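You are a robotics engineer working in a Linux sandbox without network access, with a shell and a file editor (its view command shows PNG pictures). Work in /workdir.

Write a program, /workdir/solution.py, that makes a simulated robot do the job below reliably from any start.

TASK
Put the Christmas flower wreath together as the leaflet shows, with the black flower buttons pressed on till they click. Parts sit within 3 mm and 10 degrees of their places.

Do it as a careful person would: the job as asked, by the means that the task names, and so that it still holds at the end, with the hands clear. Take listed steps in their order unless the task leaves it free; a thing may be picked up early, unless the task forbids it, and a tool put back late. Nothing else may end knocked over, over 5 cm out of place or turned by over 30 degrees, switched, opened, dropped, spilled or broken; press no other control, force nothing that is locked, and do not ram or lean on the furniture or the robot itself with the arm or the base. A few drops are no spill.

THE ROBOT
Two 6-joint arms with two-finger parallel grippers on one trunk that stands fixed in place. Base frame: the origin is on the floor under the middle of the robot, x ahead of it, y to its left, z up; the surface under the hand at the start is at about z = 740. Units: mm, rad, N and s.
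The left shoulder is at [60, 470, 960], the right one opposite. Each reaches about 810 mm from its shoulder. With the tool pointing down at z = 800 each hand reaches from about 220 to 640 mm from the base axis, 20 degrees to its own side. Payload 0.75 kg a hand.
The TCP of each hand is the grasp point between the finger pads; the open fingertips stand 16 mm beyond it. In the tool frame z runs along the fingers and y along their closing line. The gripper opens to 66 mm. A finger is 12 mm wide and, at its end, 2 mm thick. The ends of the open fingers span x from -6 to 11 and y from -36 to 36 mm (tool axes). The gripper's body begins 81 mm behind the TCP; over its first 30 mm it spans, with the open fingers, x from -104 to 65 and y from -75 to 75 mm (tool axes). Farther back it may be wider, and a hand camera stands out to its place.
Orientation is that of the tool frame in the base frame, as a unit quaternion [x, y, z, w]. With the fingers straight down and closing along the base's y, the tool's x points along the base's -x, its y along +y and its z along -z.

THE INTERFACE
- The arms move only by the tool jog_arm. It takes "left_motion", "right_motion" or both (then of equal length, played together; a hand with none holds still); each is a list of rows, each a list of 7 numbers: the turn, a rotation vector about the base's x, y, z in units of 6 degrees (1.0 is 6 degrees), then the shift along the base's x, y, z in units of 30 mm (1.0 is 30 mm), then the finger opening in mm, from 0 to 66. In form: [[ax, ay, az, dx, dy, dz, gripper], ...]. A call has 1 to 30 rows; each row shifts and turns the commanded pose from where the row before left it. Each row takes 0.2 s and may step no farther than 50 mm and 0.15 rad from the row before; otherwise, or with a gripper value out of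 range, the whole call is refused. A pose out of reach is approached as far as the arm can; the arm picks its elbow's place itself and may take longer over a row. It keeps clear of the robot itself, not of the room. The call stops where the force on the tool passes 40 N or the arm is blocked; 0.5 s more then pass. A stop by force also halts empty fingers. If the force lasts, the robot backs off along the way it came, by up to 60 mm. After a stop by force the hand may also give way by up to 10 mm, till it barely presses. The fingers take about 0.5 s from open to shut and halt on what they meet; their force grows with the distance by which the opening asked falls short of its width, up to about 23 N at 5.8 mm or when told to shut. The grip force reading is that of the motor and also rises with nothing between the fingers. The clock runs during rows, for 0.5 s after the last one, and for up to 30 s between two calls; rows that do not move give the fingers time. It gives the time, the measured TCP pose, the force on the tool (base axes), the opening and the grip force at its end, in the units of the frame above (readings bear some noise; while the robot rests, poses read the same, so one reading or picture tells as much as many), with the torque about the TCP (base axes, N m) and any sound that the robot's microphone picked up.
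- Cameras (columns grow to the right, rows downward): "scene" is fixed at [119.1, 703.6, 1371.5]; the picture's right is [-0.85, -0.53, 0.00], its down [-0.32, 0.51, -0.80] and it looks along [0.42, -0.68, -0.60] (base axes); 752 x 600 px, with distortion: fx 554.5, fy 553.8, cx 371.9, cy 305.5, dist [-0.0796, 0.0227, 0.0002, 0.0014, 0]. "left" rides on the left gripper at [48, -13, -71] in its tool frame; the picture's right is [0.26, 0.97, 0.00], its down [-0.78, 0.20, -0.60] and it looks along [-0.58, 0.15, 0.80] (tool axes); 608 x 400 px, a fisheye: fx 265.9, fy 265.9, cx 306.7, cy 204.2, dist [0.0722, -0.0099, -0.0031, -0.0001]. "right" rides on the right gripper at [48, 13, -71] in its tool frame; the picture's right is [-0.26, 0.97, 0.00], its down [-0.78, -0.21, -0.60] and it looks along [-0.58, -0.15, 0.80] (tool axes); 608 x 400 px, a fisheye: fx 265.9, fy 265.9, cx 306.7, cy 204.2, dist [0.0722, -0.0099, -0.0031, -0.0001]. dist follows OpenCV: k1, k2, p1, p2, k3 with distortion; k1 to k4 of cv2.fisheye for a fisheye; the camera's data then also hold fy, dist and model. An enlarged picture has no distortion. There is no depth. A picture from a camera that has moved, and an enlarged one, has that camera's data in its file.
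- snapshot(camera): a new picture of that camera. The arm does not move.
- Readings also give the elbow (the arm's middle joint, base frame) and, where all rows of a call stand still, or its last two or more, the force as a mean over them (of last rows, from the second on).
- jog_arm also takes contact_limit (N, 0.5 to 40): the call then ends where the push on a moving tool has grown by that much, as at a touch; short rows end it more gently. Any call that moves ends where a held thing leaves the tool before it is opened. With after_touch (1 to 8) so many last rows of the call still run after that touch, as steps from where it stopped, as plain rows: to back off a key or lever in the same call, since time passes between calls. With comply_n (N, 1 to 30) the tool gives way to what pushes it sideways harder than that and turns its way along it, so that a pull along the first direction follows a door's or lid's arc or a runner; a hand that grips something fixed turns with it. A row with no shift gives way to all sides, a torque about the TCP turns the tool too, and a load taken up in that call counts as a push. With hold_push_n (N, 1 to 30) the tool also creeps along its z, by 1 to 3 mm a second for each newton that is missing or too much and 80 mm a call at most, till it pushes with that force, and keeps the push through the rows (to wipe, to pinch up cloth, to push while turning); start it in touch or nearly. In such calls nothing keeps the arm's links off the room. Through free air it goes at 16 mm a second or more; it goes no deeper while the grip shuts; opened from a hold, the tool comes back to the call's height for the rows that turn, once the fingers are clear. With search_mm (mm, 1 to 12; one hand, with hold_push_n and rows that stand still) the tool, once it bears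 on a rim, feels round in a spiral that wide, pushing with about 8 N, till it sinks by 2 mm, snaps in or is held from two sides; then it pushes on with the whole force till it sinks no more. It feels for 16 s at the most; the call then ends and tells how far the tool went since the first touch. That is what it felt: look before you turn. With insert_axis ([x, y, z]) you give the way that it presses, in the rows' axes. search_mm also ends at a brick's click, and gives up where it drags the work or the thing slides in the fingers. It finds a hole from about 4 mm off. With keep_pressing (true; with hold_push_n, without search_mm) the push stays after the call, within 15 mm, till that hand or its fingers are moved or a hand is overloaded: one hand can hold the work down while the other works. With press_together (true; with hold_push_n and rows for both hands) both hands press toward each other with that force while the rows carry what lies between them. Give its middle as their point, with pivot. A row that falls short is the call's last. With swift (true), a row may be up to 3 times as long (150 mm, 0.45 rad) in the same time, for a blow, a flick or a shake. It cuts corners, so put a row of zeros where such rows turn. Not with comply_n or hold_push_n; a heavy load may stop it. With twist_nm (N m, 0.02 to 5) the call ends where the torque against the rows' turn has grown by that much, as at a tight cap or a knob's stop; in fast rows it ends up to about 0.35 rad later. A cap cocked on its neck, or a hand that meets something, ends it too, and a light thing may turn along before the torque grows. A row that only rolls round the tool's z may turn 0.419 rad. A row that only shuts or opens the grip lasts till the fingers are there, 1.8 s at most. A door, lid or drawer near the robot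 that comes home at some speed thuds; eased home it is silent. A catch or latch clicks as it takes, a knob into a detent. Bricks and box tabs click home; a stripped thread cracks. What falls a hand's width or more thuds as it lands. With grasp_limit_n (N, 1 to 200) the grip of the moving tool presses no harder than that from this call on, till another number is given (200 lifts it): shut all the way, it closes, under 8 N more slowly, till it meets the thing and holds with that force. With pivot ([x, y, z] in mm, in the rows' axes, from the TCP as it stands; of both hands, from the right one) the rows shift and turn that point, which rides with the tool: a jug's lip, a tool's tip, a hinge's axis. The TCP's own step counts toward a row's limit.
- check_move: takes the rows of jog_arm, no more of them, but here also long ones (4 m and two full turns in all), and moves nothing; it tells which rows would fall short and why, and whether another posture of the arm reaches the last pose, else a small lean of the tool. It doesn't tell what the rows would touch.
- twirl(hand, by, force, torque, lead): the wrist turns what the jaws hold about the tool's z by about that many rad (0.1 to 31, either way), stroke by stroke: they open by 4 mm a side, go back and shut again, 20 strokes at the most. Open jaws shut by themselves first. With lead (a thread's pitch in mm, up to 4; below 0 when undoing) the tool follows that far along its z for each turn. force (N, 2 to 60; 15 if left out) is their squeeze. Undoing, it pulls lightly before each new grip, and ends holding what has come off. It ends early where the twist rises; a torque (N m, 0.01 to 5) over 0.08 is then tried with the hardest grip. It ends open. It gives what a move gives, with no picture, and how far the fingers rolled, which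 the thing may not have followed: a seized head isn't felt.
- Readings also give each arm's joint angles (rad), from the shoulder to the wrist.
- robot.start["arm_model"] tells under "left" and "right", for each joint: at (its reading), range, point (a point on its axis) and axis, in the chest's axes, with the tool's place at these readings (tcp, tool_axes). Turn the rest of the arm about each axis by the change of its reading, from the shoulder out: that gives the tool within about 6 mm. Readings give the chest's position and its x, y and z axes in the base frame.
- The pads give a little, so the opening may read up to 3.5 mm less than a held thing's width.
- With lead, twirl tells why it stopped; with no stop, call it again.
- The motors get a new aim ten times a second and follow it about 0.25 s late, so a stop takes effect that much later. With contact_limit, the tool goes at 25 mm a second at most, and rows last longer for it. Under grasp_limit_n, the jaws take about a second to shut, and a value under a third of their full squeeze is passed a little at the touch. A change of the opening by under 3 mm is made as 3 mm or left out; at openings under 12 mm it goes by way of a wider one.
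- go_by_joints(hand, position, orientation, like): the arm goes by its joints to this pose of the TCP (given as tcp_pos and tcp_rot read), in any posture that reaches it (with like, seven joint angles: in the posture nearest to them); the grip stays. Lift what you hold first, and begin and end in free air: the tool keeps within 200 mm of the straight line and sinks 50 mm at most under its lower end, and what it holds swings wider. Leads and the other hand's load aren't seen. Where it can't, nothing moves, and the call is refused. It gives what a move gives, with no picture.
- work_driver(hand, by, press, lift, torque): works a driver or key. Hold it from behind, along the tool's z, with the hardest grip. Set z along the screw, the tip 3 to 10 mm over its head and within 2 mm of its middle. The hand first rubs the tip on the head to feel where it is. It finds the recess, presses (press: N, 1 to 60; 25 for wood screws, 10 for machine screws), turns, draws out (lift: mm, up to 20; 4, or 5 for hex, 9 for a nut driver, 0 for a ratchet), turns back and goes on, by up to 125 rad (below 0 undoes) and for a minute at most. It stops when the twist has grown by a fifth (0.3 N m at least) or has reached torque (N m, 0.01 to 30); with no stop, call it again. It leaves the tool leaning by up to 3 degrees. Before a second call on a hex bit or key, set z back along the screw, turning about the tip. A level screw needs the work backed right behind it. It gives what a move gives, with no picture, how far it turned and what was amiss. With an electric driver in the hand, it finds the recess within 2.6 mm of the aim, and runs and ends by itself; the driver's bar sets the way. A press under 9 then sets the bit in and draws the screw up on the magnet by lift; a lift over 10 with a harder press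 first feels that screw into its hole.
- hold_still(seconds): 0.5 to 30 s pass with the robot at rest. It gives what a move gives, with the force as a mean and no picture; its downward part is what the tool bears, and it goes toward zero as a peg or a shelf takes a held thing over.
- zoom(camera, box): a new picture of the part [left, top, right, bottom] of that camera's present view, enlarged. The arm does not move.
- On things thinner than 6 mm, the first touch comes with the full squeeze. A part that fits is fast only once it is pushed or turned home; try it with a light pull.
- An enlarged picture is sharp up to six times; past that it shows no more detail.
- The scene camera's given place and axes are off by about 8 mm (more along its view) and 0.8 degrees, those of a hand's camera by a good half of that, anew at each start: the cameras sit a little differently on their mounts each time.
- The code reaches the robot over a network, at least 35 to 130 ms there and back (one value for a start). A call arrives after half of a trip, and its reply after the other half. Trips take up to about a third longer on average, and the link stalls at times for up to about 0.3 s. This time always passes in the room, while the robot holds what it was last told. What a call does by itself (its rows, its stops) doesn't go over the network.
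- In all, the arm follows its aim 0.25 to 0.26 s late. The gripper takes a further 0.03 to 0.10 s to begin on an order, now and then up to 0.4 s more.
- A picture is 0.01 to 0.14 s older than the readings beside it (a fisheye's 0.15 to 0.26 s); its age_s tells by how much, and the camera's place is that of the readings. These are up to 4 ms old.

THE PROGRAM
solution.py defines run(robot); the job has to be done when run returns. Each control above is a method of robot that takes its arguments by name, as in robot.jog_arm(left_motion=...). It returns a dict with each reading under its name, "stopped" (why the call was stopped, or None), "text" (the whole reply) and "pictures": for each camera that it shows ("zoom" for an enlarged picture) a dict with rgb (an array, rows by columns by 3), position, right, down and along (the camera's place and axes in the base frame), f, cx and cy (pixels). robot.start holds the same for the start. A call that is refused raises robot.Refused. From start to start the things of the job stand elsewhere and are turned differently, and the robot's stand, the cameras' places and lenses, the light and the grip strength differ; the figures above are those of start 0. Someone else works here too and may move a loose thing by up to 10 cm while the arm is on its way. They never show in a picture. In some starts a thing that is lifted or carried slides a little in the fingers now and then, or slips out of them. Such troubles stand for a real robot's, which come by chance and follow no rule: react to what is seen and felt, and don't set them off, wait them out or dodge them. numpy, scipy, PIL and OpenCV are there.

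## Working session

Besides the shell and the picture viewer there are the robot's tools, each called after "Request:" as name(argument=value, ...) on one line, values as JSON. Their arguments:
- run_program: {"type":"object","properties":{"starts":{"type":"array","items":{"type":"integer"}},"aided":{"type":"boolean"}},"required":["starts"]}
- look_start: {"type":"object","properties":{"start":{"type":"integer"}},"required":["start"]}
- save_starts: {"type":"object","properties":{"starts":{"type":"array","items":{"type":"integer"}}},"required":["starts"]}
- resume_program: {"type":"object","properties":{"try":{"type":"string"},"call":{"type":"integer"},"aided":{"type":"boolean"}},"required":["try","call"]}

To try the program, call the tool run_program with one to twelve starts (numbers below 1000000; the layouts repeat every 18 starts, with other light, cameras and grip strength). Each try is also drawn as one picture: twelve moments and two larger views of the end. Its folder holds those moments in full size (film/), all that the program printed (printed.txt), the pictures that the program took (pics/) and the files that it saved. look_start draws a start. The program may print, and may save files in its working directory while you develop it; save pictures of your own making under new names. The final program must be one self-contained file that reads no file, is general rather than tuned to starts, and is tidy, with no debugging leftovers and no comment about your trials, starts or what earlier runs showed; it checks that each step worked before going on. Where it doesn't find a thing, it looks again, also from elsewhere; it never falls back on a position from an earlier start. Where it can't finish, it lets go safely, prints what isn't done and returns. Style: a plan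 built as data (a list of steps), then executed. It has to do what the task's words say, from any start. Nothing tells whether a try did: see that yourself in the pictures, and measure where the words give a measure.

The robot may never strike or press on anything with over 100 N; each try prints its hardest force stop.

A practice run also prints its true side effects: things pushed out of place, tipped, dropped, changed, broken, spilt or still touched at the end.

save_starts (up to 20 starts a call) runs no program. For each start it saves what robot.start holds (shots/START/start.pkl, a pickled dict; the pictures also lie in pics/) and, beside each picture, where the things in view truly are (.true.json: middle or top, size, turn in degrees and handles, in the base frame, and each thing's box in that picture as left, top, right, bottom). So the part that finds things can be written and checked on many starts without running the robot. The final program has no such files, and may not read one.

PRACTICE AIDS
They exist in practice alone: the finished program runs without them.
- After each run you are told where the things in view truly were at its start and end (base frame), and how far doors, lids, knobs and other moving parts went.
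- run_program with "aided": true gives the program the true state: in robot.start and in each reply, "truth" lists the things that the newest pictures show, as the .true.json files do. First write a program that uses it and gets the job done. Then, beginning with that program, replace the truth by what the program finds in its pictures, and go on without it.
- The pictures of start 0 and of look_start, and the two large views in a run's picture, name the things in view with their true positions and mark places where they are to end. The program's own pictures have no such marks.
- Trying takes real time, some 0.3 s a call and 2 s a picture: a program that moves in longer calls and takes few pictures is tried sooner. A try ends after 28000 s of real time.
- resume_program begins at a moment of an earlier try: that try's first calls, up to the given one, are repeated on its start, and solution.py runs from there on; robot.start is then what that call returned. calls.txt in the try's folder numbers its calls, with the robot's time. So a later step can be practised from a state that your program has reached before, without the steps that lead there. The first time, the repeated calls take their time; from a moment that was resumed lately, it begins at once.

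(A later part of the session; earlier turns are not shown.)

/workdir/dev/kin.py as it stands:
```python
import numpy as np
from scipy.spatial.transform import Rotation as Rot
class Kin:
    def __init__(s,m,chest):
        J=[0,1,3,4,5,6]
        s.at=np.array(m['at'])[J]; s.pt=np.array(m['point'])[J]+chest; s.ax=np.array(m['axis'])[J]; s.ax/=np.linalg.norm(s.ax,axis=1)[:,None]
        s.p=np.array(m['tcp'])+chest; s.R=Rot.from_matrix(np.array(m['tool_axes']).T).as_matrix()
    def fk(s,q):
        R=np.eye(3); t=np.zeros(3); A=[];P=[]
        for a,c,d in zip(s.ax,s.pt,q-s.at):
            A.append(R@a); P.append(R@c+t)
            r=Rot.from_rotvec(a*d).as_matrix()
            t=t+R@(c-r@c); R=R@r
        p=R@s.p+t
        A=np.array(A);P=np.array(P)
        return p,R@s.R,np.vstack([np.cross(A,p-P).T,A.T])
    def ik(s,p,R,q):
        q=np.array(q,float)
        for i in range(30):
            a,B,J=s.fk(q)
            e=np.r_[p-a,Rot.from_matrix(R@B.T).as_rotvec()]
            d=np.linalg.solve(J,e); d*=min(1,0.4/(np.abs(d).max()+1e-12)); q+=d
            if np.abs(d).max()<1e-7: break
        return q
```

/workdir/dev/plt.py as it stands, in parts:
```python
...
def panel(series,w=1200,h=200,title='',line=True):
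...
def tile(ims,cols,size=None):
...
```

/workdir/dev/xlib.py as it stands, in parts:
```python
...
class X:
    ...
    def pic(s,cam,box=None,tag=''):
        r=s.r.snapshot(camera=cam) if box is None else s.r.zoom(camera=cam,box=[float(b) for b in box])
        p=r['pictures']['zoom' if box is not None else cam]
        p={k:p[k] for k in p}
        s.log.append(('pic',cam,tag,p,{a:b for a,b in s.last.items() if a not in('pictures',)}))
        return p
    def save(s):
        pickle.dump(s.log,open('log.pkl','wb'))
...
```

View /workdir/pics/a.png

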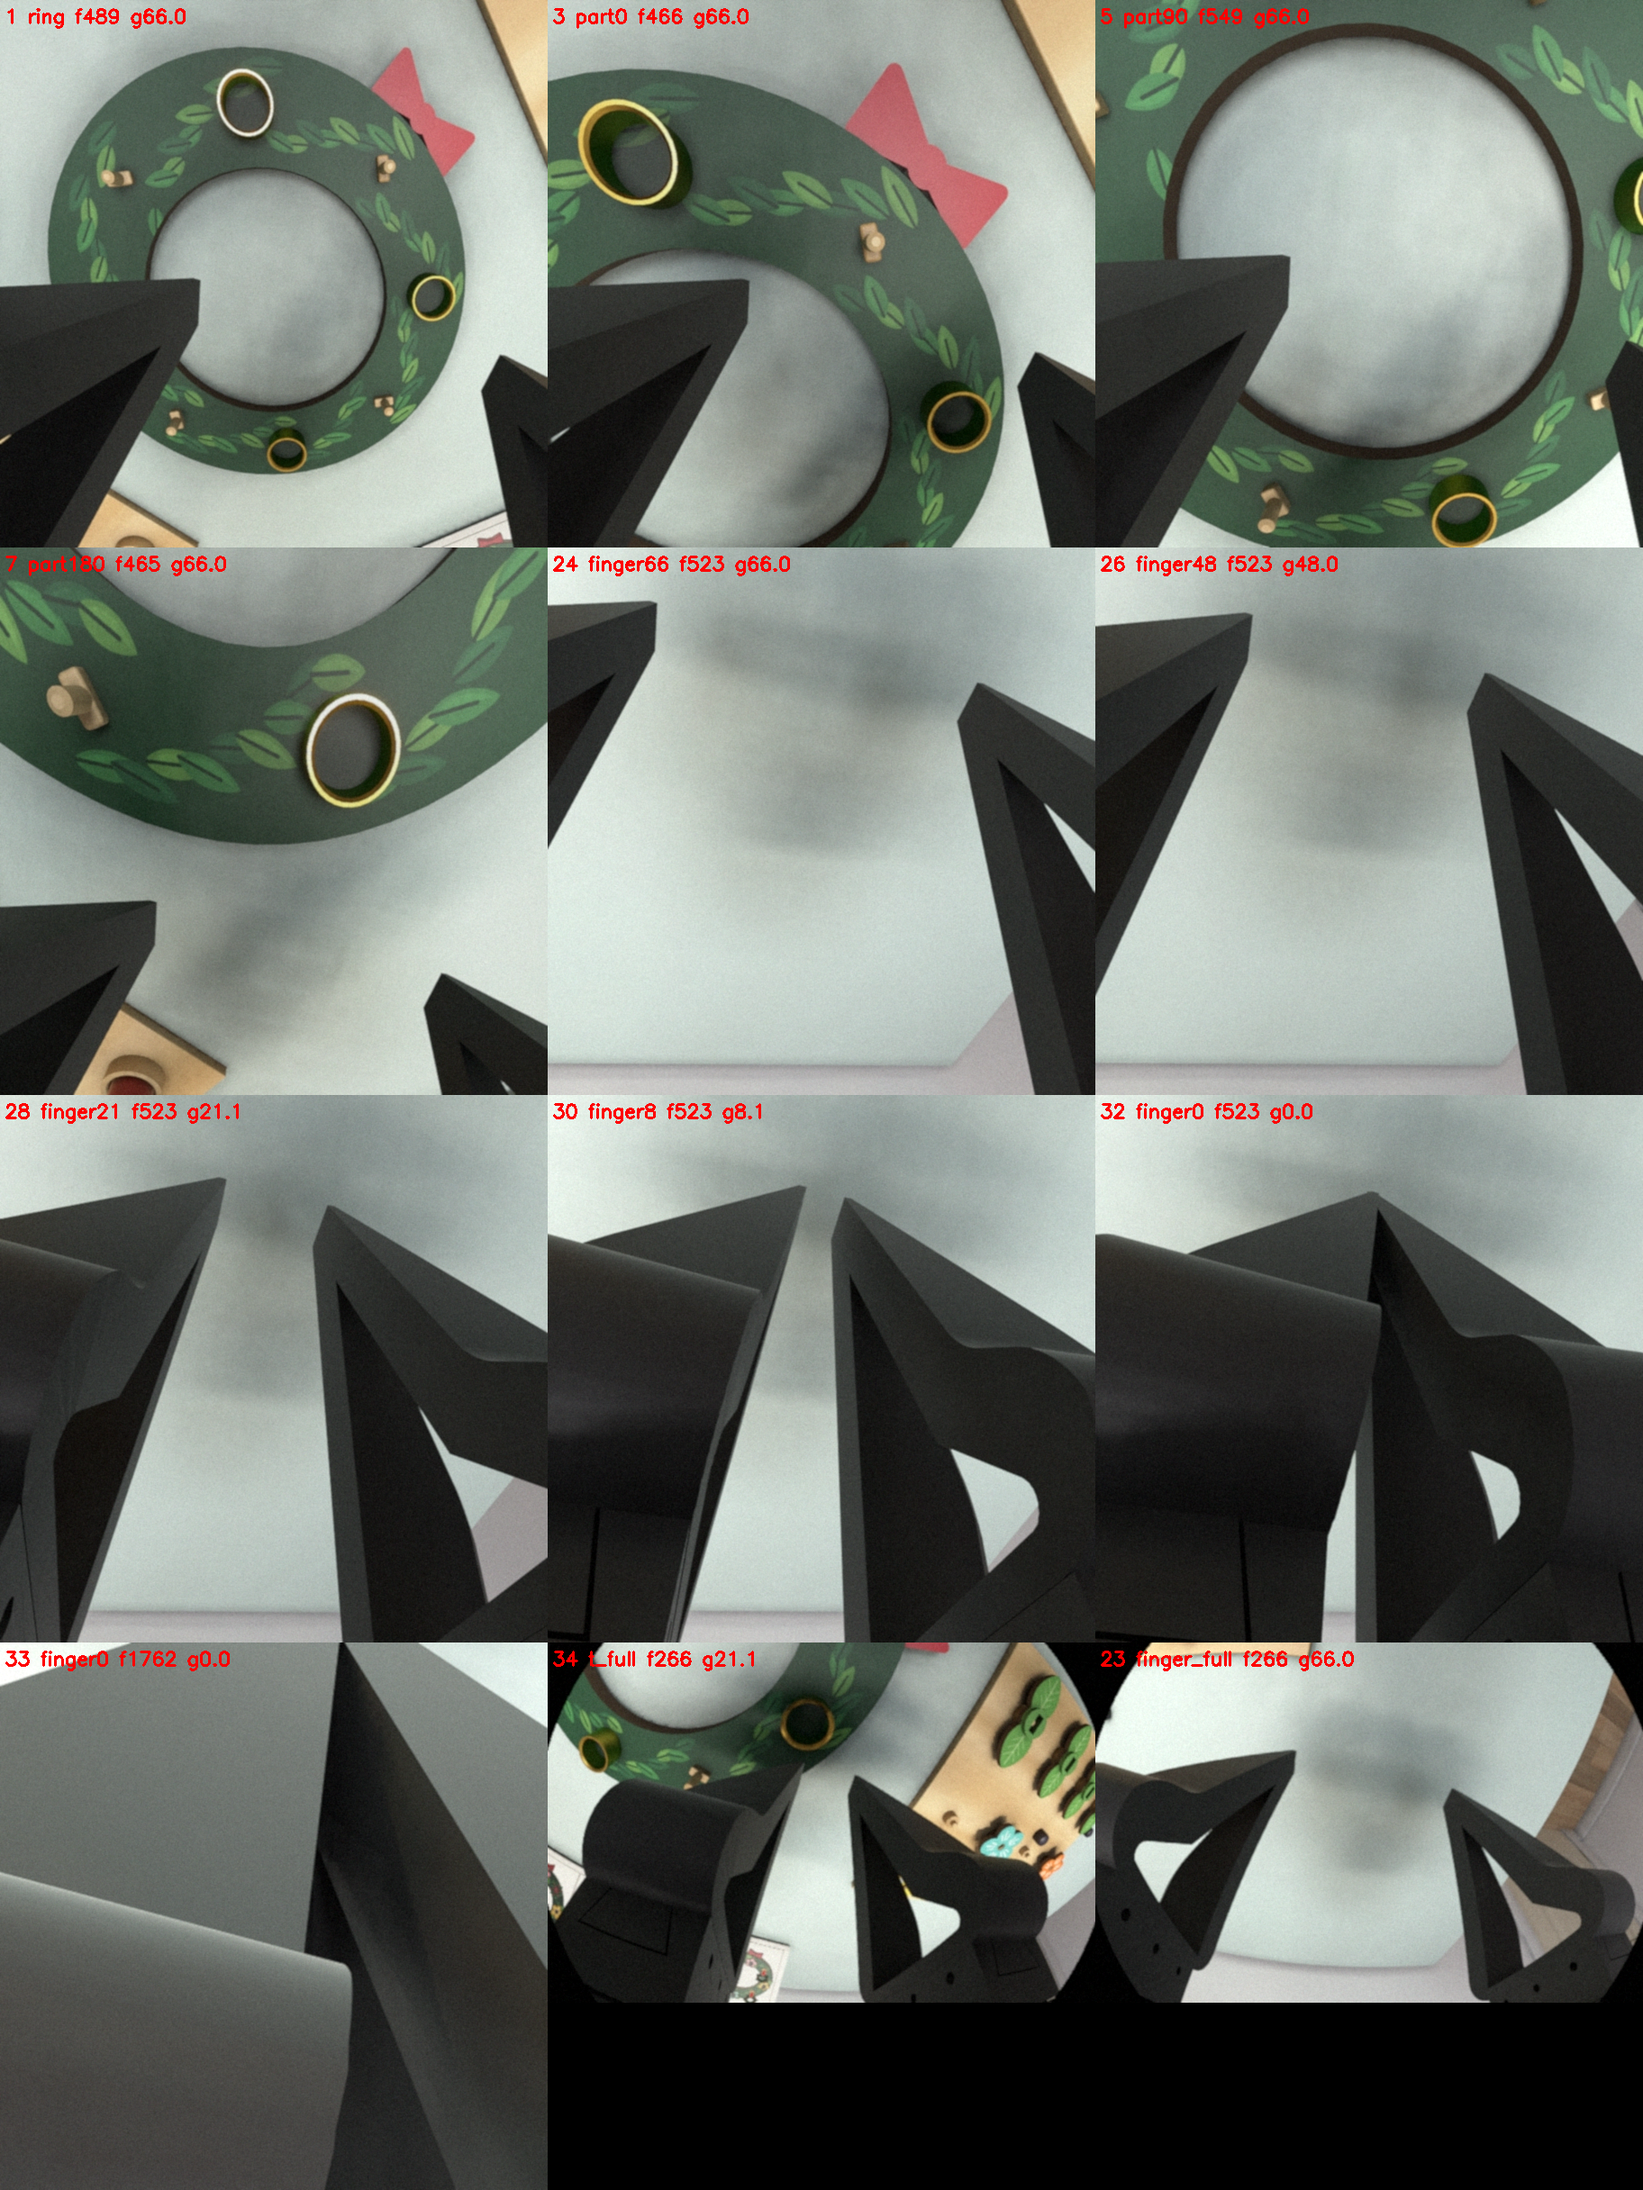

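```bash
mkdir -p /workdir/src; cd /workdir; cat > dev/fitlib.py <<'E'
import numpy as np, cv2
from scipy.spatial.transform import Rotation as Rot
def rot(v): return cv2.Rodrigues(np.asarray(v,float))[0]
def rotvec(R): return Rot.from_matrix(R).as_rotvec()
def rz(a): return rot([0,0,a])
def pose(R=np.eye(3),p=(0,0,0)):
    T=np.eye(4);T[:3,:3]=R;T[:3,3]=p;return T
def inv(T): return pose(T[:3,:3].T,-T[:3,:3].T@T[:3,3])
def app(T,P): return P@T[:3,:3].T+T[:3,3]
class View:
    def __init__(s,pic):
        s.rgb=np.asarray(pic['rgb']); s.f=pic['f']; s.c=np.array([pic['cx'],pic['cy']])
        s.dist=np.array(pic['dist']) if pic.get('model')=='fisheye' else None
        s.T=pose(Rot.from_matrix(np.c_[pic['right'],pic['down'],pic['along']]).as_matrix(),pic['position'])
        s.mask=np.ones(s.rgb.shape[:2],np.uint8); s._g={}
    def project(s,P):
        c=(P-s.T[:3,3])@s.T[:3,:3]
        if s.dist is None: return s.c+s.f*c[...,:2]/np.maximum(c[...,2:],1e-3)
        r=np.hypot(c[...,0],c[...,1])+1e-9; th=np.arctan2(r,c[...,2]); t=np.minimum(th,1.4)**2; k=s.dist
        return s.c+c[...,:2]*(s.f*th*(1+t*(k[0]+t*(k[1]+t*(k[2]+t*k[3]))))/r)[...,None]
    def rays(s,uv):
        x=(np.atleast_2d(uv).astype(float)-s.c)/s.f
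        if s.dist is not None: x=cv2.fisheye.undistortPoints(x[None],np.eye(3),s.dist)[0]
        d=np.c_[x,np.ones(len(x))]@s.T[:3,:3].T
        return d/np.linalg.norm(d,axis=1)[:,None]
    def onz(s,uv,z):
        d=s.rays(uv);o=s.T[:3,3];return o+d*((z-o[2])/d[:,2:])
    def grad(s,b):
        if b not in s._g:
            im=cv2.GaussianBlur(s.rgb.astype(np.float32),(0,0),b)
            s._g[b]=[cv2.Sobel(im,-1,dx,1-dx,ksize=3,scale=b/8*2.5) for dx in (1,0)]
        return s._g[b]
    def clear(s,uv):
        h,w=s.mask.shape; u=np.round(uv).astype(int)
        ok=(u[...,0]>2)&(u[...,0]<w-3)&(u[...,1]>2)&(u[...,1]<h-3)
        return ok&(s.mask[np.clip(u[...,1],0,h-1),np.clip(u[...,0],0,w-1)]>0)
def sample(im,uv): return cv2.remap(im,np.ascontiguousarray(uv,np.float32),None,cv2.INTER_LINEAR,borderMode=cv2.BORDER_REPLICATE)
ANY=np.zeros(3); BRIGHT=np.ones(3)/3**.5; GREEN=np.array([-1,1,0])/2**.5; RED=np.array([1,-1,0])/2**.5
def match(v,T,E,sig):
    "E: P,Tn,N,pol,w"
    P,Tn,N,pol,w=E
    X=app(T,P); uv=v.project(X)
    D=np.stack([(v.project(X+e*0.05)-uv)/0.05 for e in np.eye(3)],2)
    t=np.einsum('nij,nj->ni',D,Tn@T[:3,:3].T); t/=np.linalg.norm(t,axis=1)[:,None]+1e-9
    n=np.c_[t[:,1],-t[:,0]]; n*=np.sign((np.einsum('nij,nj->ni',D,N@T[:3,:3].T)*n).sum(1))[:,None]
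    ok=v.clear(uv)&(w>0)
    if ok.sum()<3: return None
    scale=v.f/np.median(np.linalg.norm(X[ok]-v.T[:3,3],axis=1))
    sp=max(sig*scale,1.0); b=0.8 if sp<2.5 and v.f<500 else 1.5 if sp<8 else 3.
    step=b/2; s=np.arange(-np.ceil(2.2*sp/step)-1,np.ceil(2.2*sp/step)+2)*step
    idx=np.nonzero(ok)[0]; uv,n,t,pol,D,X=uv[idx],n[idx],t[idx],pol[idx],D[idx],X[idx]
    q=uv[:,None]+n[:,None]*s[None,:,None]
    gx,gy=[sample(g,q) for g in v.grad(b)]
    gn=-(gx*n[:,None,:1]+gy*n[:,None,1:]); gt=gx*t[:,None,:1]+gy*t[:,None,1:]
    signed=pol.any(1)[:,None]
    e=np.where(signed,(gn*pol[:,None]).sum(2),np.linalg.norm(gn,axis=2))
    c=np.where(signed,np.abs((gt*pol[:,None]).sum(2)),np.linalg.norm(gt,axis=2))
    m=np.maximum(e-1.2*c,0)[:,1:-1]
    peak=(e[:,1:-1]>=e[:,:-2])&(e[:,1:-1]>e[:,2:])&v.clear(q[:,1:-1])
    sc=peak*m/(m+15)*np.exp(-.5*(s[1:-1]/(1.3*sp))**2)
    k=sc.argmax(1); i=np.arange(len(k))
    a,bb,cc=e[i,k],e[i,k+1],e[i,k+2]
    off=s[k+1]+step*np.clip(.5*(a-cc)/np.minimum(a-2*bb+cc,-1e-6),-.5,.5)
    st=np.where(sc[i,k]>0,m[i,k],0); conf=st**2/(st**2+8**2)
    return dict(idx=idx,uv=uv,n=n,off=off,conf=conf,w=w[idx],X=X,G=np.einsum('ni,nij->nj',n,D),scale=scale,sp=sp)
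def fit(model,T,views,sigs=(3,2,1.2,.7,.4,.3,.3),prior=(20,20,20,.1,.1,.3)):
    T0=T.copy(); T=T.copy(); W0=np.diag(1/np.array(prior,float)**2)
    for sig in sigs:
        M=[match(v,T,model(app(inv(T),v.T[:3,3])),sig) for v in views]; M=[m for m in M if m]
        if not M: return T,0,0,None
        J=np.vstack([np.c_[m['G'],np.cross(m['X']-T[:3,3],m['G'])]/m['sp'] for m in M])
        r=np.concatenate([m['off']/m['sp'] for m in M]); c=np.concatenate([m['conf']*m['w'] for m in M])
        d0=np.r_[T[:3,3]-T0[:3,3],rotvec(T[:3,:3]@T0[:3,:3].T)]; d=np.zeros(6)
        for k in (1.5,1,.7,.5,.5):
            w=c/(1+((r-J@d)/k)**2)**2
            H=J.T@(J*w[:,None])+W0; d=np.linalg.solve(H,J.T@(w*r)-W0@d0)
        T=pose(rot(d[3:])@T[:3,:3],T[:3,3]+d[:3])
    ww=np.concatenate([m['w'] for m in M])
    return T,float((c*(np.abs(r-J@d)<1)).sum()/ww.sum()),len(r),np.linalg.inv(H)
def draw(v,model,T,k=2,sig=None):
    im=cv2.resize(v.rgb[:,:,::-1],None,fx=k,fy=k,interpolation=cv2.INTER_CUBIC)
    E=model(app(inv(T),v.T[:3,3])); uv=v.project(app(T,E[0])); ok=(E[4]>0)&v.clear(uv)
    for u in (uv[ok]+.5)*k-.5: cv2.circle(im,(int(u[0]*16),int(u[1]*16)),16,(255,0,255),-1,cv2.LINE_AA,4)
    return im
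def cat(parts): return [np.concatenate([p[i] for p in parts]) for i in range(5)]
def curve(xy,nrm,z,pol,w=1.):
    n=len(xy); N=np.c_[nrm,np.zeros(n)]
    return np.c_[xy,np.full(n,z)],np.c_[-N[:,1],N[:,0],np.zeros(n)],N,np.broadcast_to(pol,(n,3)),np.broadcast_to(np.asarray(w,float),(n,))
def circle(c,r,n,sign=1):
    a=(np.arange(n)+.5)*2*np.pi/n; u=np.c_[np.cos(a),np.sin(a)]; return np.asarray(c)+r*u,sign*u
def facing(xy,nrm,eye):
    d=eye[:2]-xy; return (d*nrm).sum(1)/np.sqrt((d**2).sum(1)+eye[2]**2)
def flanks(c,r,z0,z1,eye,pol,n,w=1.):
    d=eye[:2]-c; L=np.hypot(*d); a=np.arctan2(d[1],d[0]); b=np.arccos(min(r/L,1)); out=[]
    for s in(1,-1):
        u=np.array([np.cos(a+s*b),np.sin(a+s*b),0])
        out.append((np.r_[c,0]+r*u+np.linspace(z0,z1,n)[:,None]*[0,0,1],np.tile([0,0,1.],(n,1)),np.tile(u,(n,1)),np.tile(pol,(n,1)),np.full(n,w*(L>r+0.15*eye[2]))))
    return cat(out)
def hidden(P,eye,cyl):
    "points hidden by upright cylinders (x,y,r,z0,z1)"
    h=np.zeros(len(P),bool); d=eye-P
    for x,y,r,z0,z1 in cyl:
        t0=np.maximum((z0-P[:,2])/d[:,2],0); t1=(z1-P[:,2])/d[:,2]; o=P[:,:2]-[x,y]
        t=np.clip(-(o*d[:,:2]).sum(1)/((d[:,:2]**2).sum(1)+1e-9),t0,np.maximum(t1,t0))
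        h|=(t1>1e-3)&(np.hypot(*(o+t[:,None]*d[:,:2]).T)<r)
    return h
def topview(v,T,z,half,res):
    g=np.arange(-half,half+res/2,res); X,Y=np.meshgrid(g,-g)
    return sample(v.rgb,v.project(app(T,np.dstack([X,Y,np.full_like(X,z)]))))
E
cat > dev/ringm.py <<'E'
from fitlib import *
RP=dict(ro=122.5,ri=70.,h=12.,rc=96.,cup=14.,cupi=11.5,cuph=18.,rp=96.,peg=3.,pegh=25.)
def ringmodel(p=RP,fine=True):
    cups=[p['rc']*np.array([np.cos(a),np.sin(a)]) for a in np.radians([45,135,225,315])]
    pegs=[p['rp']*np.array([np.cos(a),np.sin(a)]) for a in np.radians([0,90,180,270])]
    def model(eye):
        parts=[]
        for r,n,s in((p['ro'],240,1),(p['ri'],150,-1)):
            xy,N=circle((0,0),r,n,s); f=facing(xy,N,eye)
            parts.append(curve(xy,N,0,np.where(f[:,None]>0,GREEN,-BRIGHT),(np.abs(f-.04)>.06)*1.))
            parts.append(curve(xy,N,-p['h'],-BRIGHT,(f>.1)*.3))
        E=cat(parts)
        E[4]=E[4]*~hidden(E[0],eye,[(*c,p['cup']+2,0,p['cuph']+1) for c in cups]+[(*c,5,0,26) for c in pegs])
        if not fine: return E
        parts=[E]
        for c in cups:
            xy,N=circle(c,p['cup'],40); f=facing(xy,N,eye)
            parts.append(curve(xy,N,p['cuph'],BRIGHT,1.))
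            xy,N=circle(c,p['cupi'],32,-1)
            parts.append(curve(xy,N,p['cuph']-p.get('ch',1),BRIGHT,(facing(xy,N,eye)>-.5)*.5))
            parts.append(flanks(c,p['cup'],3,p['cuph']-3,eye,ANY,5,.3))
        for c in pegs:
            parts.append(flanks(c,p['peg'],9,p['pegh']-4,eye,RED,6,1))
            xy,N=circle(c,p['peg'],12); f=facing(xy,N,eye)
            parts.append(curve(xy,N,p['pegh']-2,BRIGHT,(f>-.45)*1.))
        return cat(parts)
    return model
E
cat > dev/v2.py <<'E'
import pickle,sys
sys.path.insert(0,'dev'); import plt
from ringm import *
log=[e for e in pickle.load(open('runs/007_start17/log.pkl','rb')) if e[0]=='pic']
v=View(log[1][3])
c=v.onz([295,320],752)[0]; b=v.onz([470,120],752)[0]
T=pose(rz(np.arctan2(*(b-c)[1::-1])),c); print(c)
T,q,n,C=fit(ringmodel(fine=False),T,[v],sigs=(10,8,5,3,2,1,.5)); print(T.round(3),q,n)
T,q,n,C=fit(ringmodel(),T,[v]); print(T.round(3),q,n,np.sqrt(np.diag(C)))
pickle.dump(T,open('/tmp/T.pkl','wb'))
cv2.imwrite('pics/a.png',plt.tile([draw(v,ringmodel(),T),topview(v,T,0,152,.25)[:,:,::-1]],2))
E
python dev/v2.py
```

```text
[369.44478155  65.61719974 752.        ]
[[-1.77000e-01 -9.83000e-01  5.30000e-02  3.78202e+02]
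 [ 9.83000e-01 -1.74000e-01  5.60000e-02  6.19650e+01]
 [-4.60000e-02  6.20000e-02  9.97000e-01  7.51939e+02]
 [ 0.00000e+00  0.00000e+00  0.00000e+00  1.00000e+00]] 0.5179719600106821 469
[[-2.11000e-01 -9.76000e-01  6.00000e-02  3.78520e+02]
 [ 9.76000e-01 -2.08000e-01  5.90000e-02  6.21280e+01]
 [-4.50000e-02  7.10000e-02  9.96000e-01  7.52025e+02]
 [ 0.00000e+00  0.00000e+00  0.00000e+00  1.00000e+00]] 0.41462721816398246 878 [0.09463225 0.07907139 0.1052215  0.00191036 0.0021022  0.00103719]
```

View /workdir/pics/a.png

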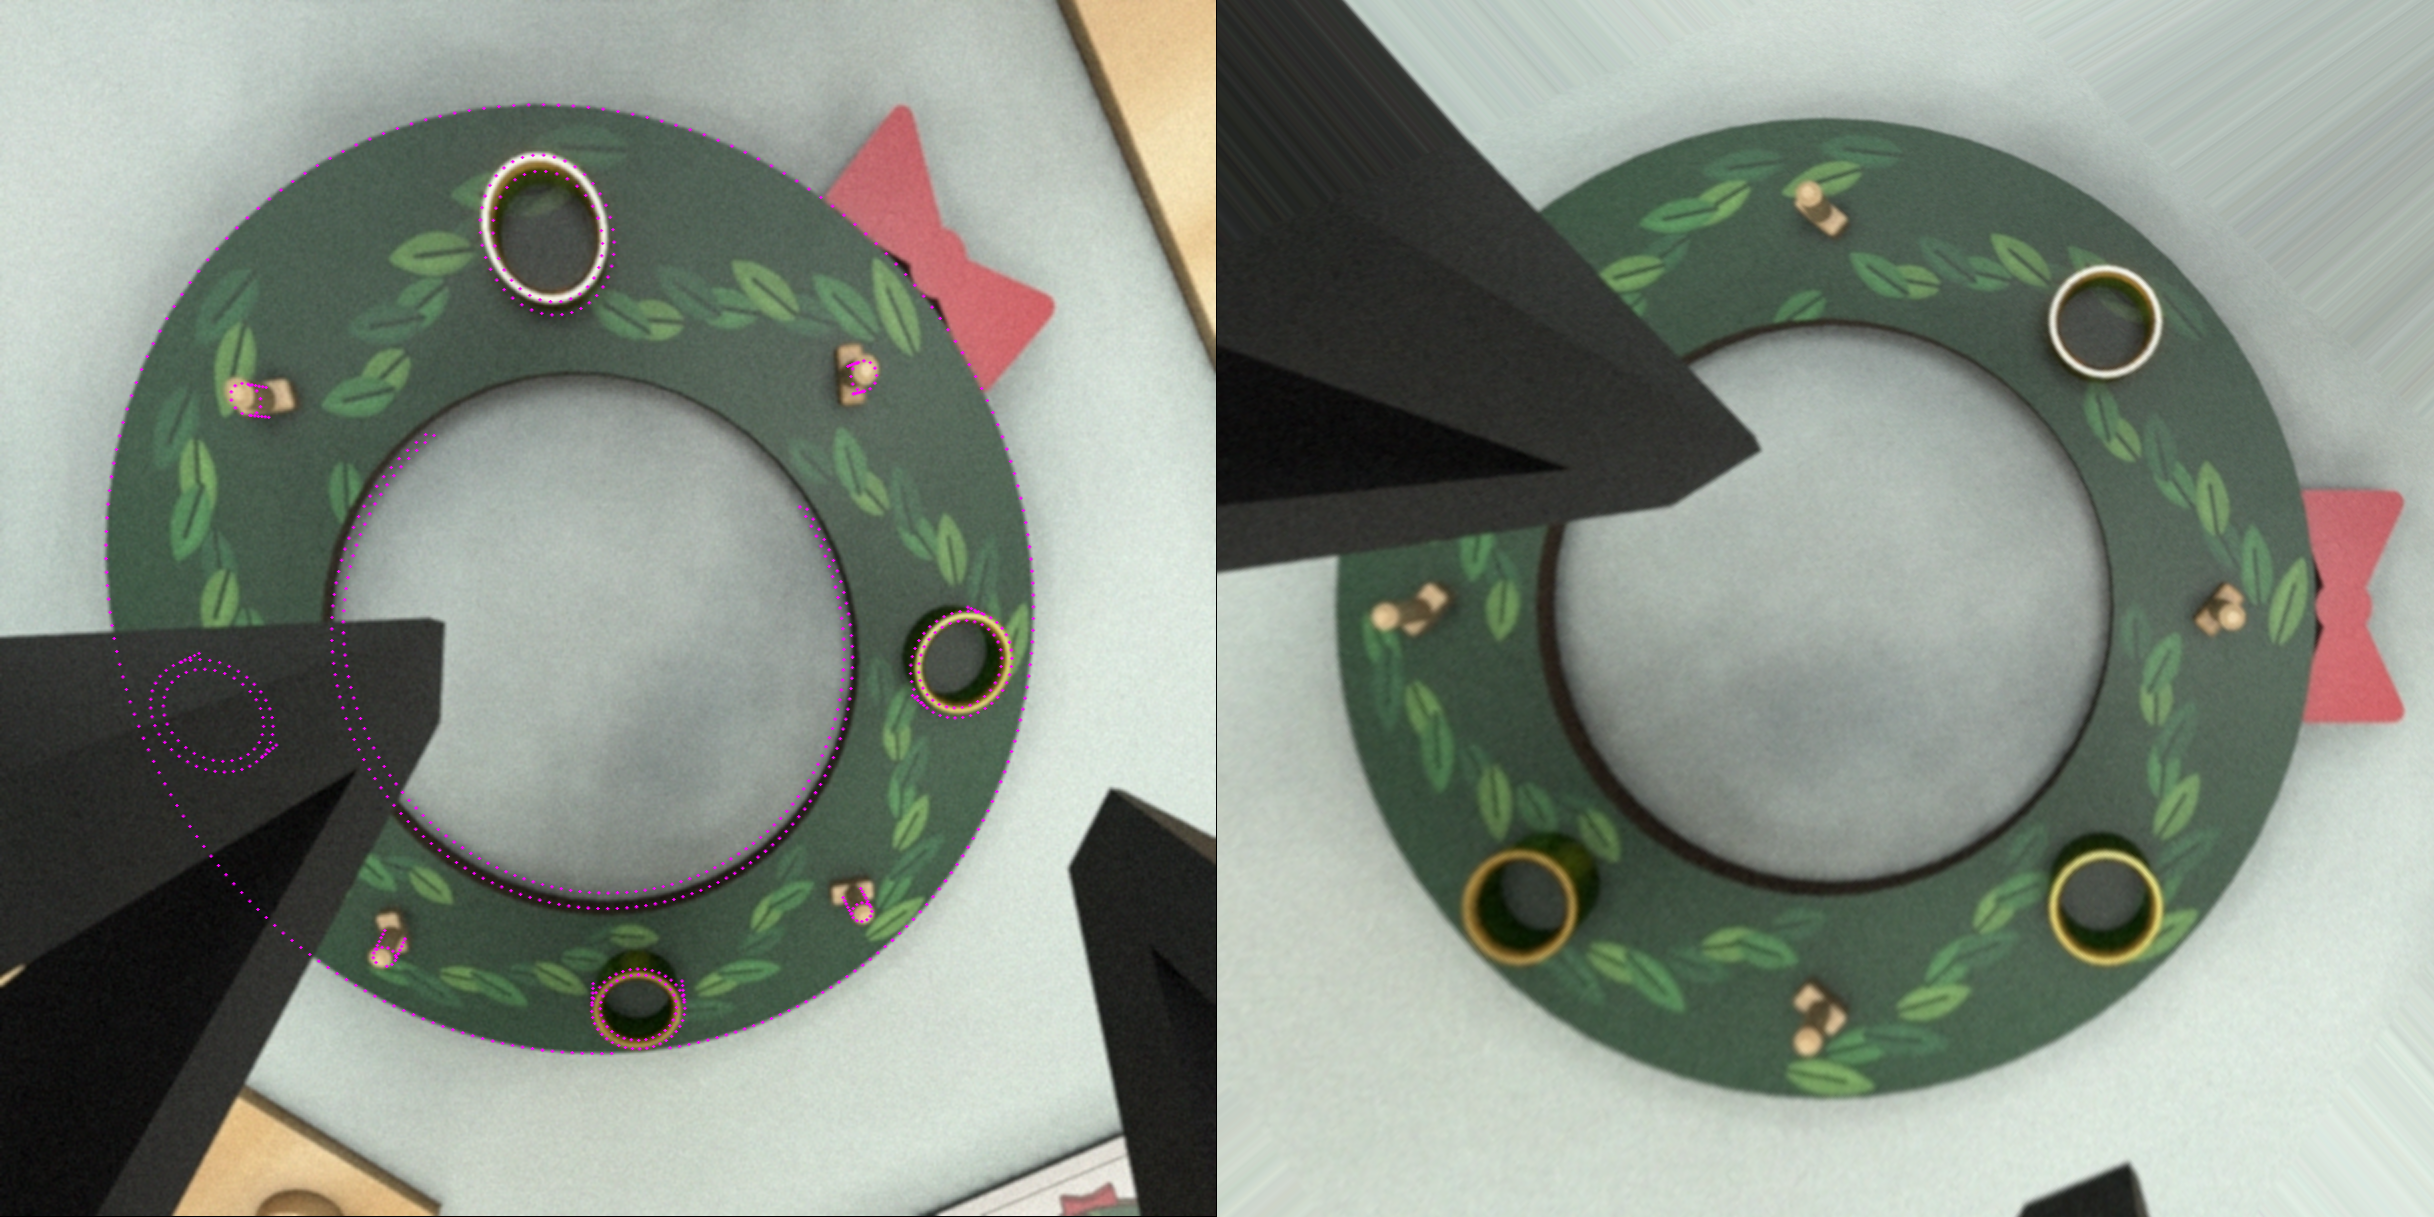

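```bash
cd /workdir; cat > dev/ba.py <<'E'
from fitlib import *
from scipy.optimize import least_squares
def ba(make,p,free,Ts,views,sigs=(1.5,1,.6,.4,.3,.3),verbose=True):
    "views: list of lists sharing a pose"
    p=dict(p); Ts=[T.copy() for T in Ts]
    for sig in sigs:
        rows=[];rs=[];cs=[]
        n=len(Ts); m0=make(p); md=[make({**p,k:p[k]+0.01}) for k in free]
        for i,(T,vs) in enumerate(zip(Ts,views)):
            for v in vs:
                eye=app(inv(T),v.T[:3,3]); E=m0(eye); m=match(v,T,E,sig)
                if m is None: continue
                J=np.zeros((len(m['idx']),6*n+len(free)))
                J[:,6*i:6*i+6]=np.c_[m['G'],np.cross(m['X']-T[:3,3],m['G'])]
                for k,mm in enumerate(md):
                    dP=(mm(eye)[0]-E[0])[m['idx']]/0.01@T[:3,:3].T
                    J[:,6*n+k]=(dP*m['G']).sum(1)
                rows.append(J/m['sp']);rs.append(m['off']/m['sp']);cs.append(m['conf']*m['w'])
        J=np.vstack(rows);r=np.concatenate(rs);c=np.concatenate(cs);d=np.zeros(J.shape[1])
        W0=np.diag(np.r_[np.tile([.01,.01,.01,100,100,100],n),np.full(len(free),.3)])
        for k in(1.5,1,.7,.5,.5):
            w=c/(1+((r-J@d)/k)**2)**2; H=J.T@(J*w[:,None])+W0; d=np.linalg.solve(H,J.T@(w*r))
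        Ts=[pose(rot(d[6*i+3:6*i+6])@T[:3,:3],T[:3,3]+d[6*i:6*i+3]) for i,T in enumerate(Ts)]
        for k,x in zip(free,d[6*n:]): p[k]+=x
    sd=np.sqrt(np.diag(np.linalg.inv(H)))[6*n:]
    if verbose: print(' '.join(f'{k}={p[k]:.2f}({s:.2f})' for k,s in zip(free,sd)),'q',(c*(abs(r-J@d)<1)).sum()/len(c))
    return p,Ts
E
cat > dev/v3.py <<'E'
import pickle,sys
sys.path.insert(0,'dev'); import plt
from ringm import *
from ba import ba
log=[e for e in pickle.load(open('runs/007_start17/log.pkl','rb')) if e[0]=='pic']
V=[View(e[3]) for e in log]
for v in V:
    g=cv2.GaussianBlur(v.rgb,(0,0),2).astype(int)
    v.mask=cv2.erode(1-cv2.morphologyEx(((g.max(2)<75)&(g[...,1]-g[...,0]<7)&(g[...,0]-g[...,2]<9)).astype(np.uint8),cv2.MORPH_OPEN,np.ones((9,9))),np.ones((7,7)))
p={**RP,'ri':72,'rc':97,'rp':97}
T=pickle.load(open('/tmp/T.pkl','rb'))
Ts=[];vs=[]
def add(T,idx):
    T,q,n,C=fit(ringmodel(p,fine=False),T,[V[i] for i in idx[:1]],sigs=(12,10,8,5,3,2,1))
    best=max((fit(ringmodel(p),T@pose(rz(a)),[V[i] for i in idx]) for a in np.radians([-9,-6,-3,0,3,6,9])),key=lambda r:r[1])
    print(idx,best[0][:3,3].round(1),np.degrees(rotvec(best[0][:3,:3]))[2].round(1),best[1:3])
    Ts.append(best[0]);vs.append([V[i] for i in idx]);return best[0]
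add(T,[0,1]);add(T,[2,3])
c=V[5].onz([318,275],752)[0]
T2=pose(rz(np.radians(112)),c)
for i in(4,6,8,10,21,34): T2=add(T2,[i,i+1] if i<30 else [i])
p,Ts=ba(ringmodel,p,['ri','h','rc','cup','cupi','cuph','rp','peg','pegh'],Ts,vs)
pickle.dump((p,Ts),open('/tmp/R.pkl','wb'))
cv2.imwrite('pics/a.png',plt.tile([draw(w[k],ringmodel(p),T,1) for w,T in zip(vs,Ts) for k in range(len(w))],4))
E
python dev/v3.py
```

```text
[0, 1] [377.9  61.9 751.8] 102.4 (0.6480400666922083, 1463)
[2, 3] [387.8  68.1 754.3] 103.6 (0.5953131709557328, 1019)
[4, 5] [314.3  62.6 752.4] 114.7 (0.6600444994130855, 977)
[6, 7] [319.1  62.3 754.4] 112.0 (0.3933978100265923, 333)
[8, 9] [318.8  58.  758.9] 113.9 (0.7234902700959913, 280)
[10, 11] [322.8  61.5 759.5] 115.5 (0.6365222351411288, 470)
[21, 22] [319.6  63.8 753.5] 115.6 (0.6317304579903444, 646)
[34] [325.2  57.5 754.6] 116.8 (0.5376943286889068, 290)
ri=72.23(0.04) h=11.83(0.17) rc=97.48(0.07) cup=13.34(0.03) cupi=11.02(0.05) cuph=16.24(0.14) rp=97.45(0.09) peg=2.94(0.03) pegh=24.22(0.19) q 0.581575512236925
```

View /workdir/pics/a.png

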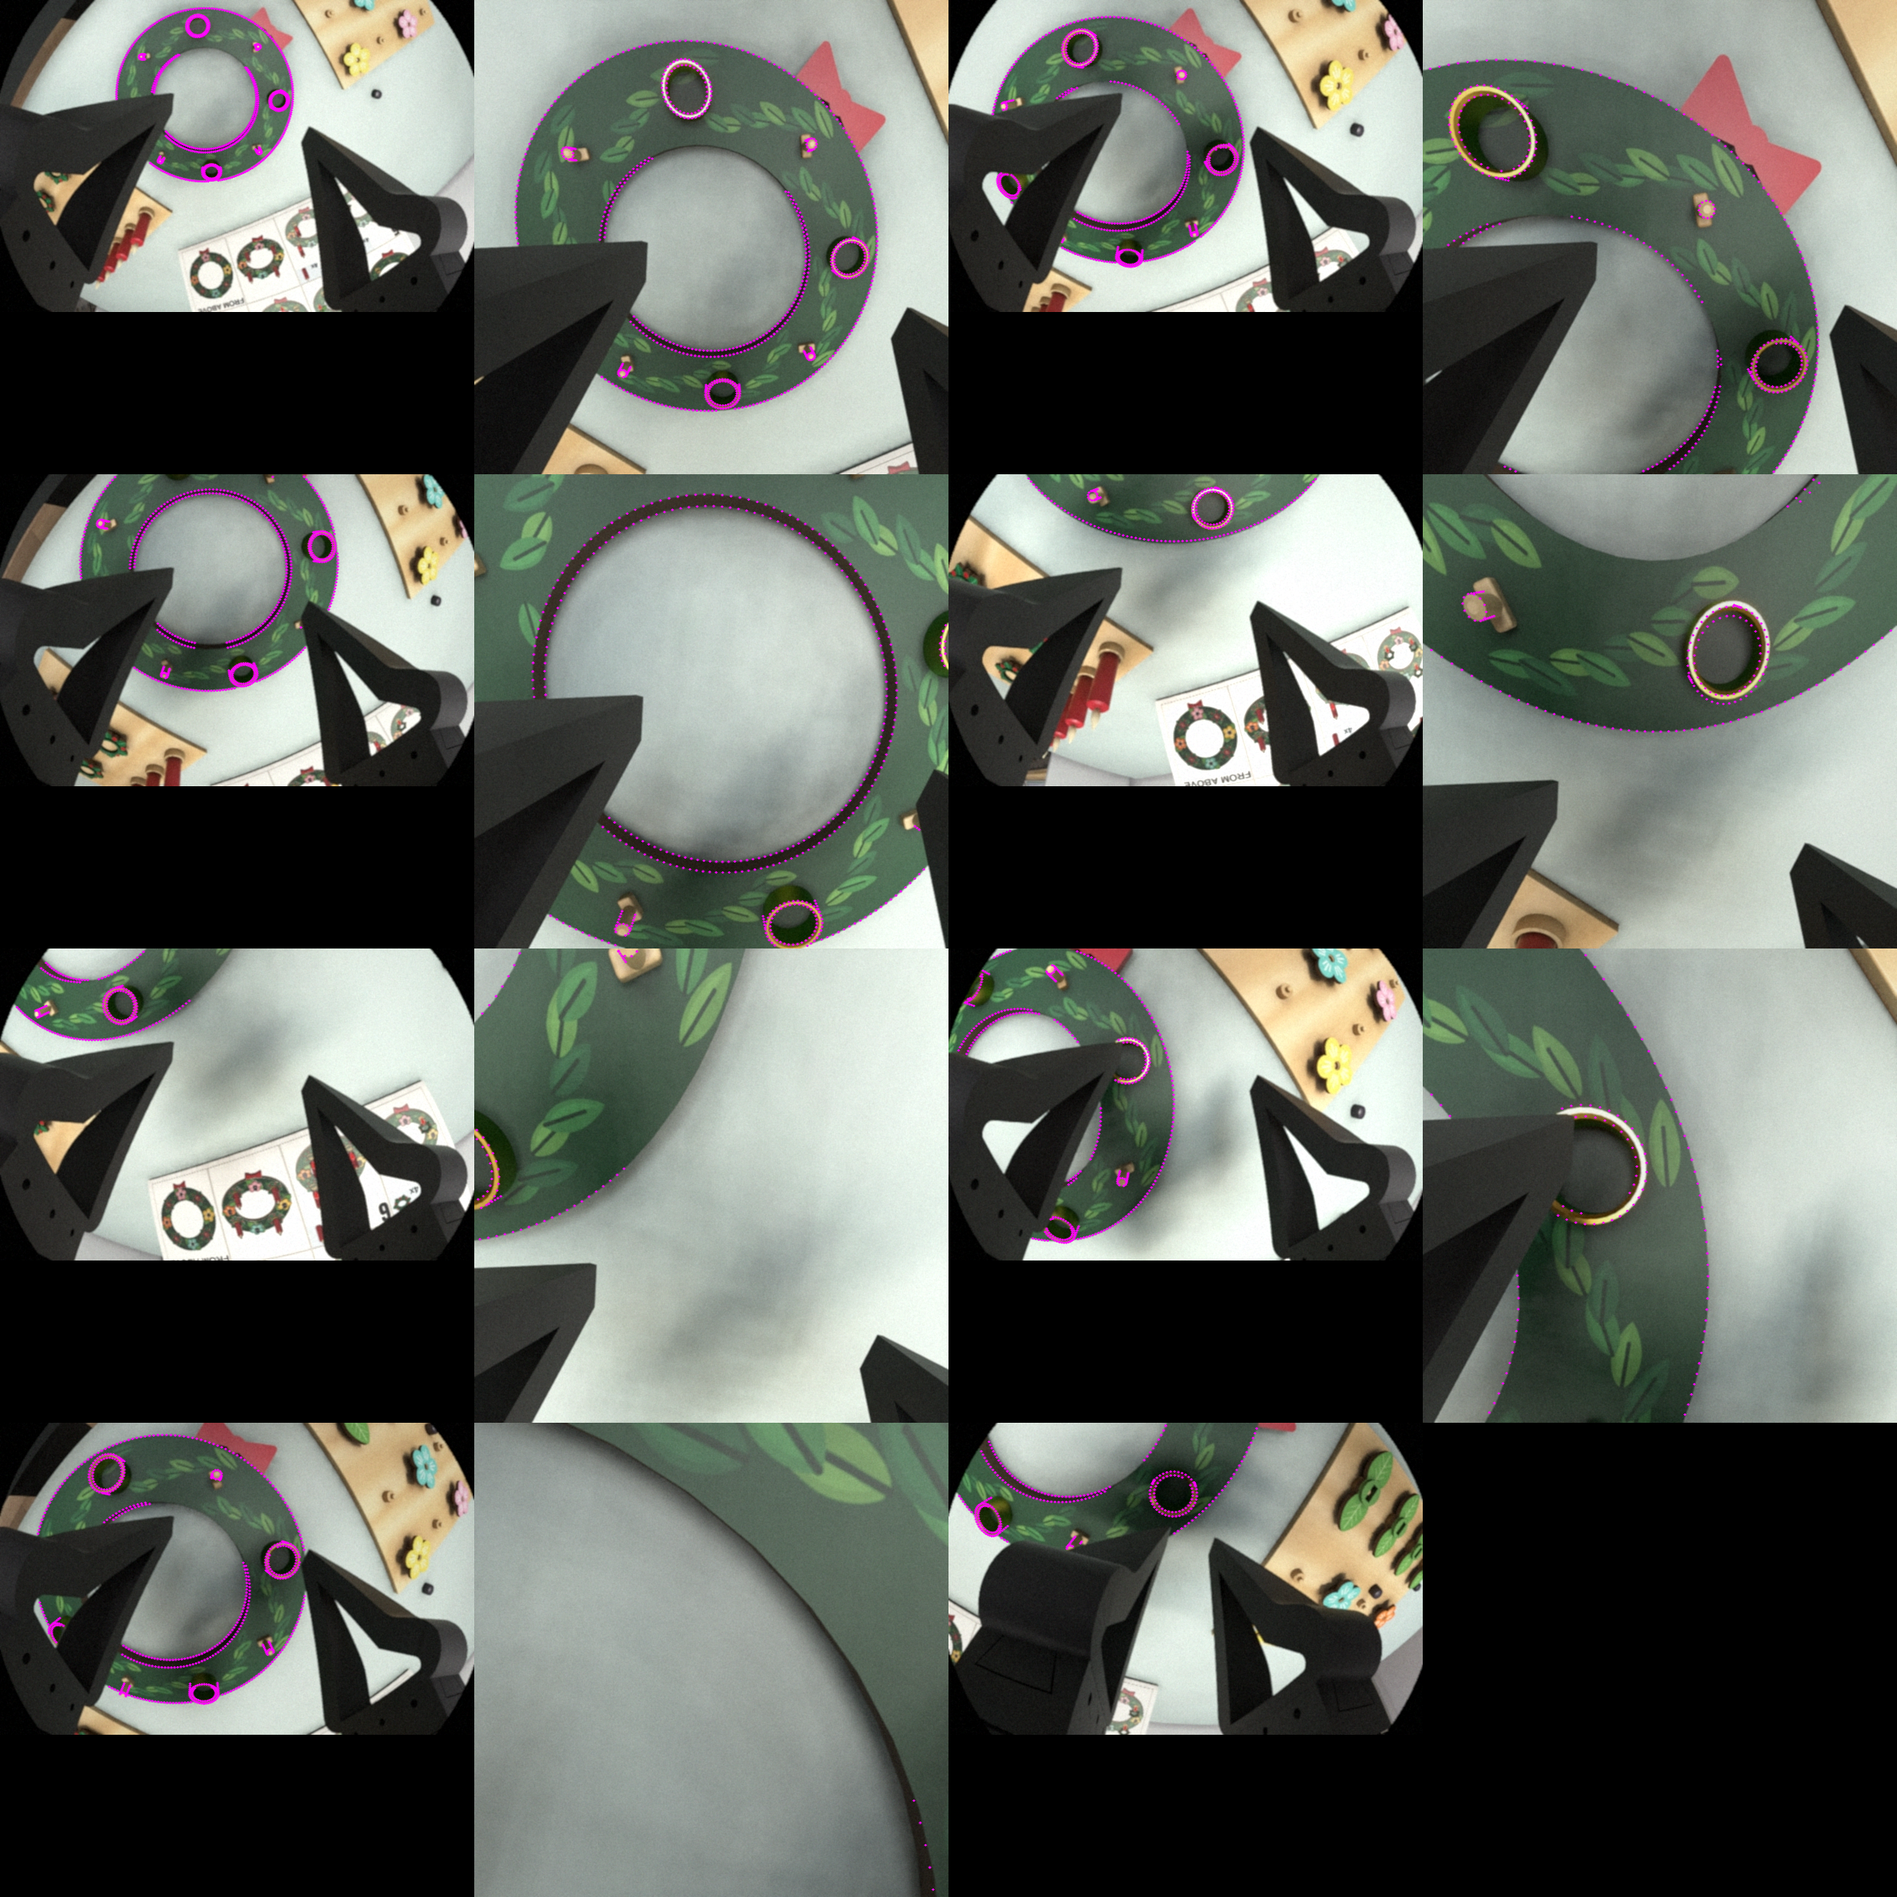

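```bash
cd /workdir; sed -i 's/^RP=.*/RP=dict(ro=122.4,ri=72.3,h=12.,rc=97.5,cup=13.3,cupi=11.0,cuph=16.,rp=97.5,peg=2.95,pegh=24.4)/' dev/ringm.py; cat > dev/v4.py <<'E'
import pickle,sys,time
sys.path.insert(0,'dev'); import plt
from ringm import *
from kin import Kin
full=pickle.load(open('runs/007_start17/log.pkl','rb'))
st=pickle.load(open('shots/17/start.pkl','rb'))
K=Kin(st['arm_model']['left'],np.array([0,0,960.]))
p,Ts=pickle.load(open('/tmp/R.pkl','rb')); T=Ts[-1]
cmd=None;out=[]
t0=time.time()
for e in full:
    if e[0]=='sync': cmd=pose(e[2][1],e[2][0])
    if e[0]=='jog' and cmd is not None:
        for r in e[2]: cmd=pose(rot(np.radians(np.array(r[:3])*6))@cmd[:3,:3],cmd[:3,3]+np.array(r[3:6])*30)
    if e[0]=='pic' and e[2]=='t_full':
        v=View(e[3])
        g=cv2.GaussianBlur(v.rgb,(0,0),2).astype(int)
        if not out: mask=np.ones((400,608),np.uint8); cv2.fillPoly(mask,[np.array([[0,400],[20,200],[60,145],[160,158],[285,128],[345,142],[430,205],[520,225],[608,300],[608,400]])],0)
        v.mask=mask
        r=max((fit(ringmodel(),T0,[v],sigs=(3,2,2,1.2,1.2,.7,.7,.4,.3,.3)) for T0 in(T,Ts[-1])),key=lambda r:r[1]); T=r[0]
        rd=e[4]; q=np.array(rd['left_joint angles'])[[0,1,3,4,5,6]]
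        Tt=pose(Rot.from_quat(rd['left_tcp_rot']).as_matrix(),rd['left_tcp_pos'])
        qr=K.ik(Tt[:3,3],Tt[:3,:3],q); qc=K.ik(cmd[:3,3],cmd[:3,:3],q)
        out.append(dict(T=T,q=r[1],n=r[2],C=r[3],Tt=Tt,qr=qr,qc=qc,qj=q,cam=v.T))
print(time.time()-t0)
pickle.dump(out,open('/tmp/tf.pkl','wb'))
# tool tip in ring frame vs. readings
T0=out[0]['T']
err=np.array([app(o['T']@inv(T0),o['Tt'][:3,3])-o['Tt'][:3,3] for o in out])
er=np.array([np.degrees(rotvec(o['T'][:3,:3]@T0[:3,:3].T)) for o in out])
qt=np.array([K.ik((T0@inv(o['T'])@o['Tt'])[:3,3],(T0@inv(o['T'])@o['Tt'])[:3,:3],o['qr']) for o in out])
qr=np.array([o['qr'] for o in out]);qc=np.array([o['qc'] for o in out])
P=[plt.panel(list(err.T),title='apparent pos'),plt.panel(list(er.T),title='apparent rot'),plt.panel([[o['q'] for o in out]],h=100)]
for j in range(6): P.append(plt.panel([(qc-qr[0])[:,j]*1e3,(qr-qr[0])[:,j]*1e3,(qt-qr[0])[:,j]*1e3],title='j%d cmd(blue) read(red) true(green)'%j,h=240))
plt.save('pics/a.png',P)
print(err.std(0),er.std(0))
E
python dev/v4.py
```

```text
5.949831485748291
[1.06890087 1.16693021 1.08877412] [0.12053055 0.18790247 0.18564854]
```

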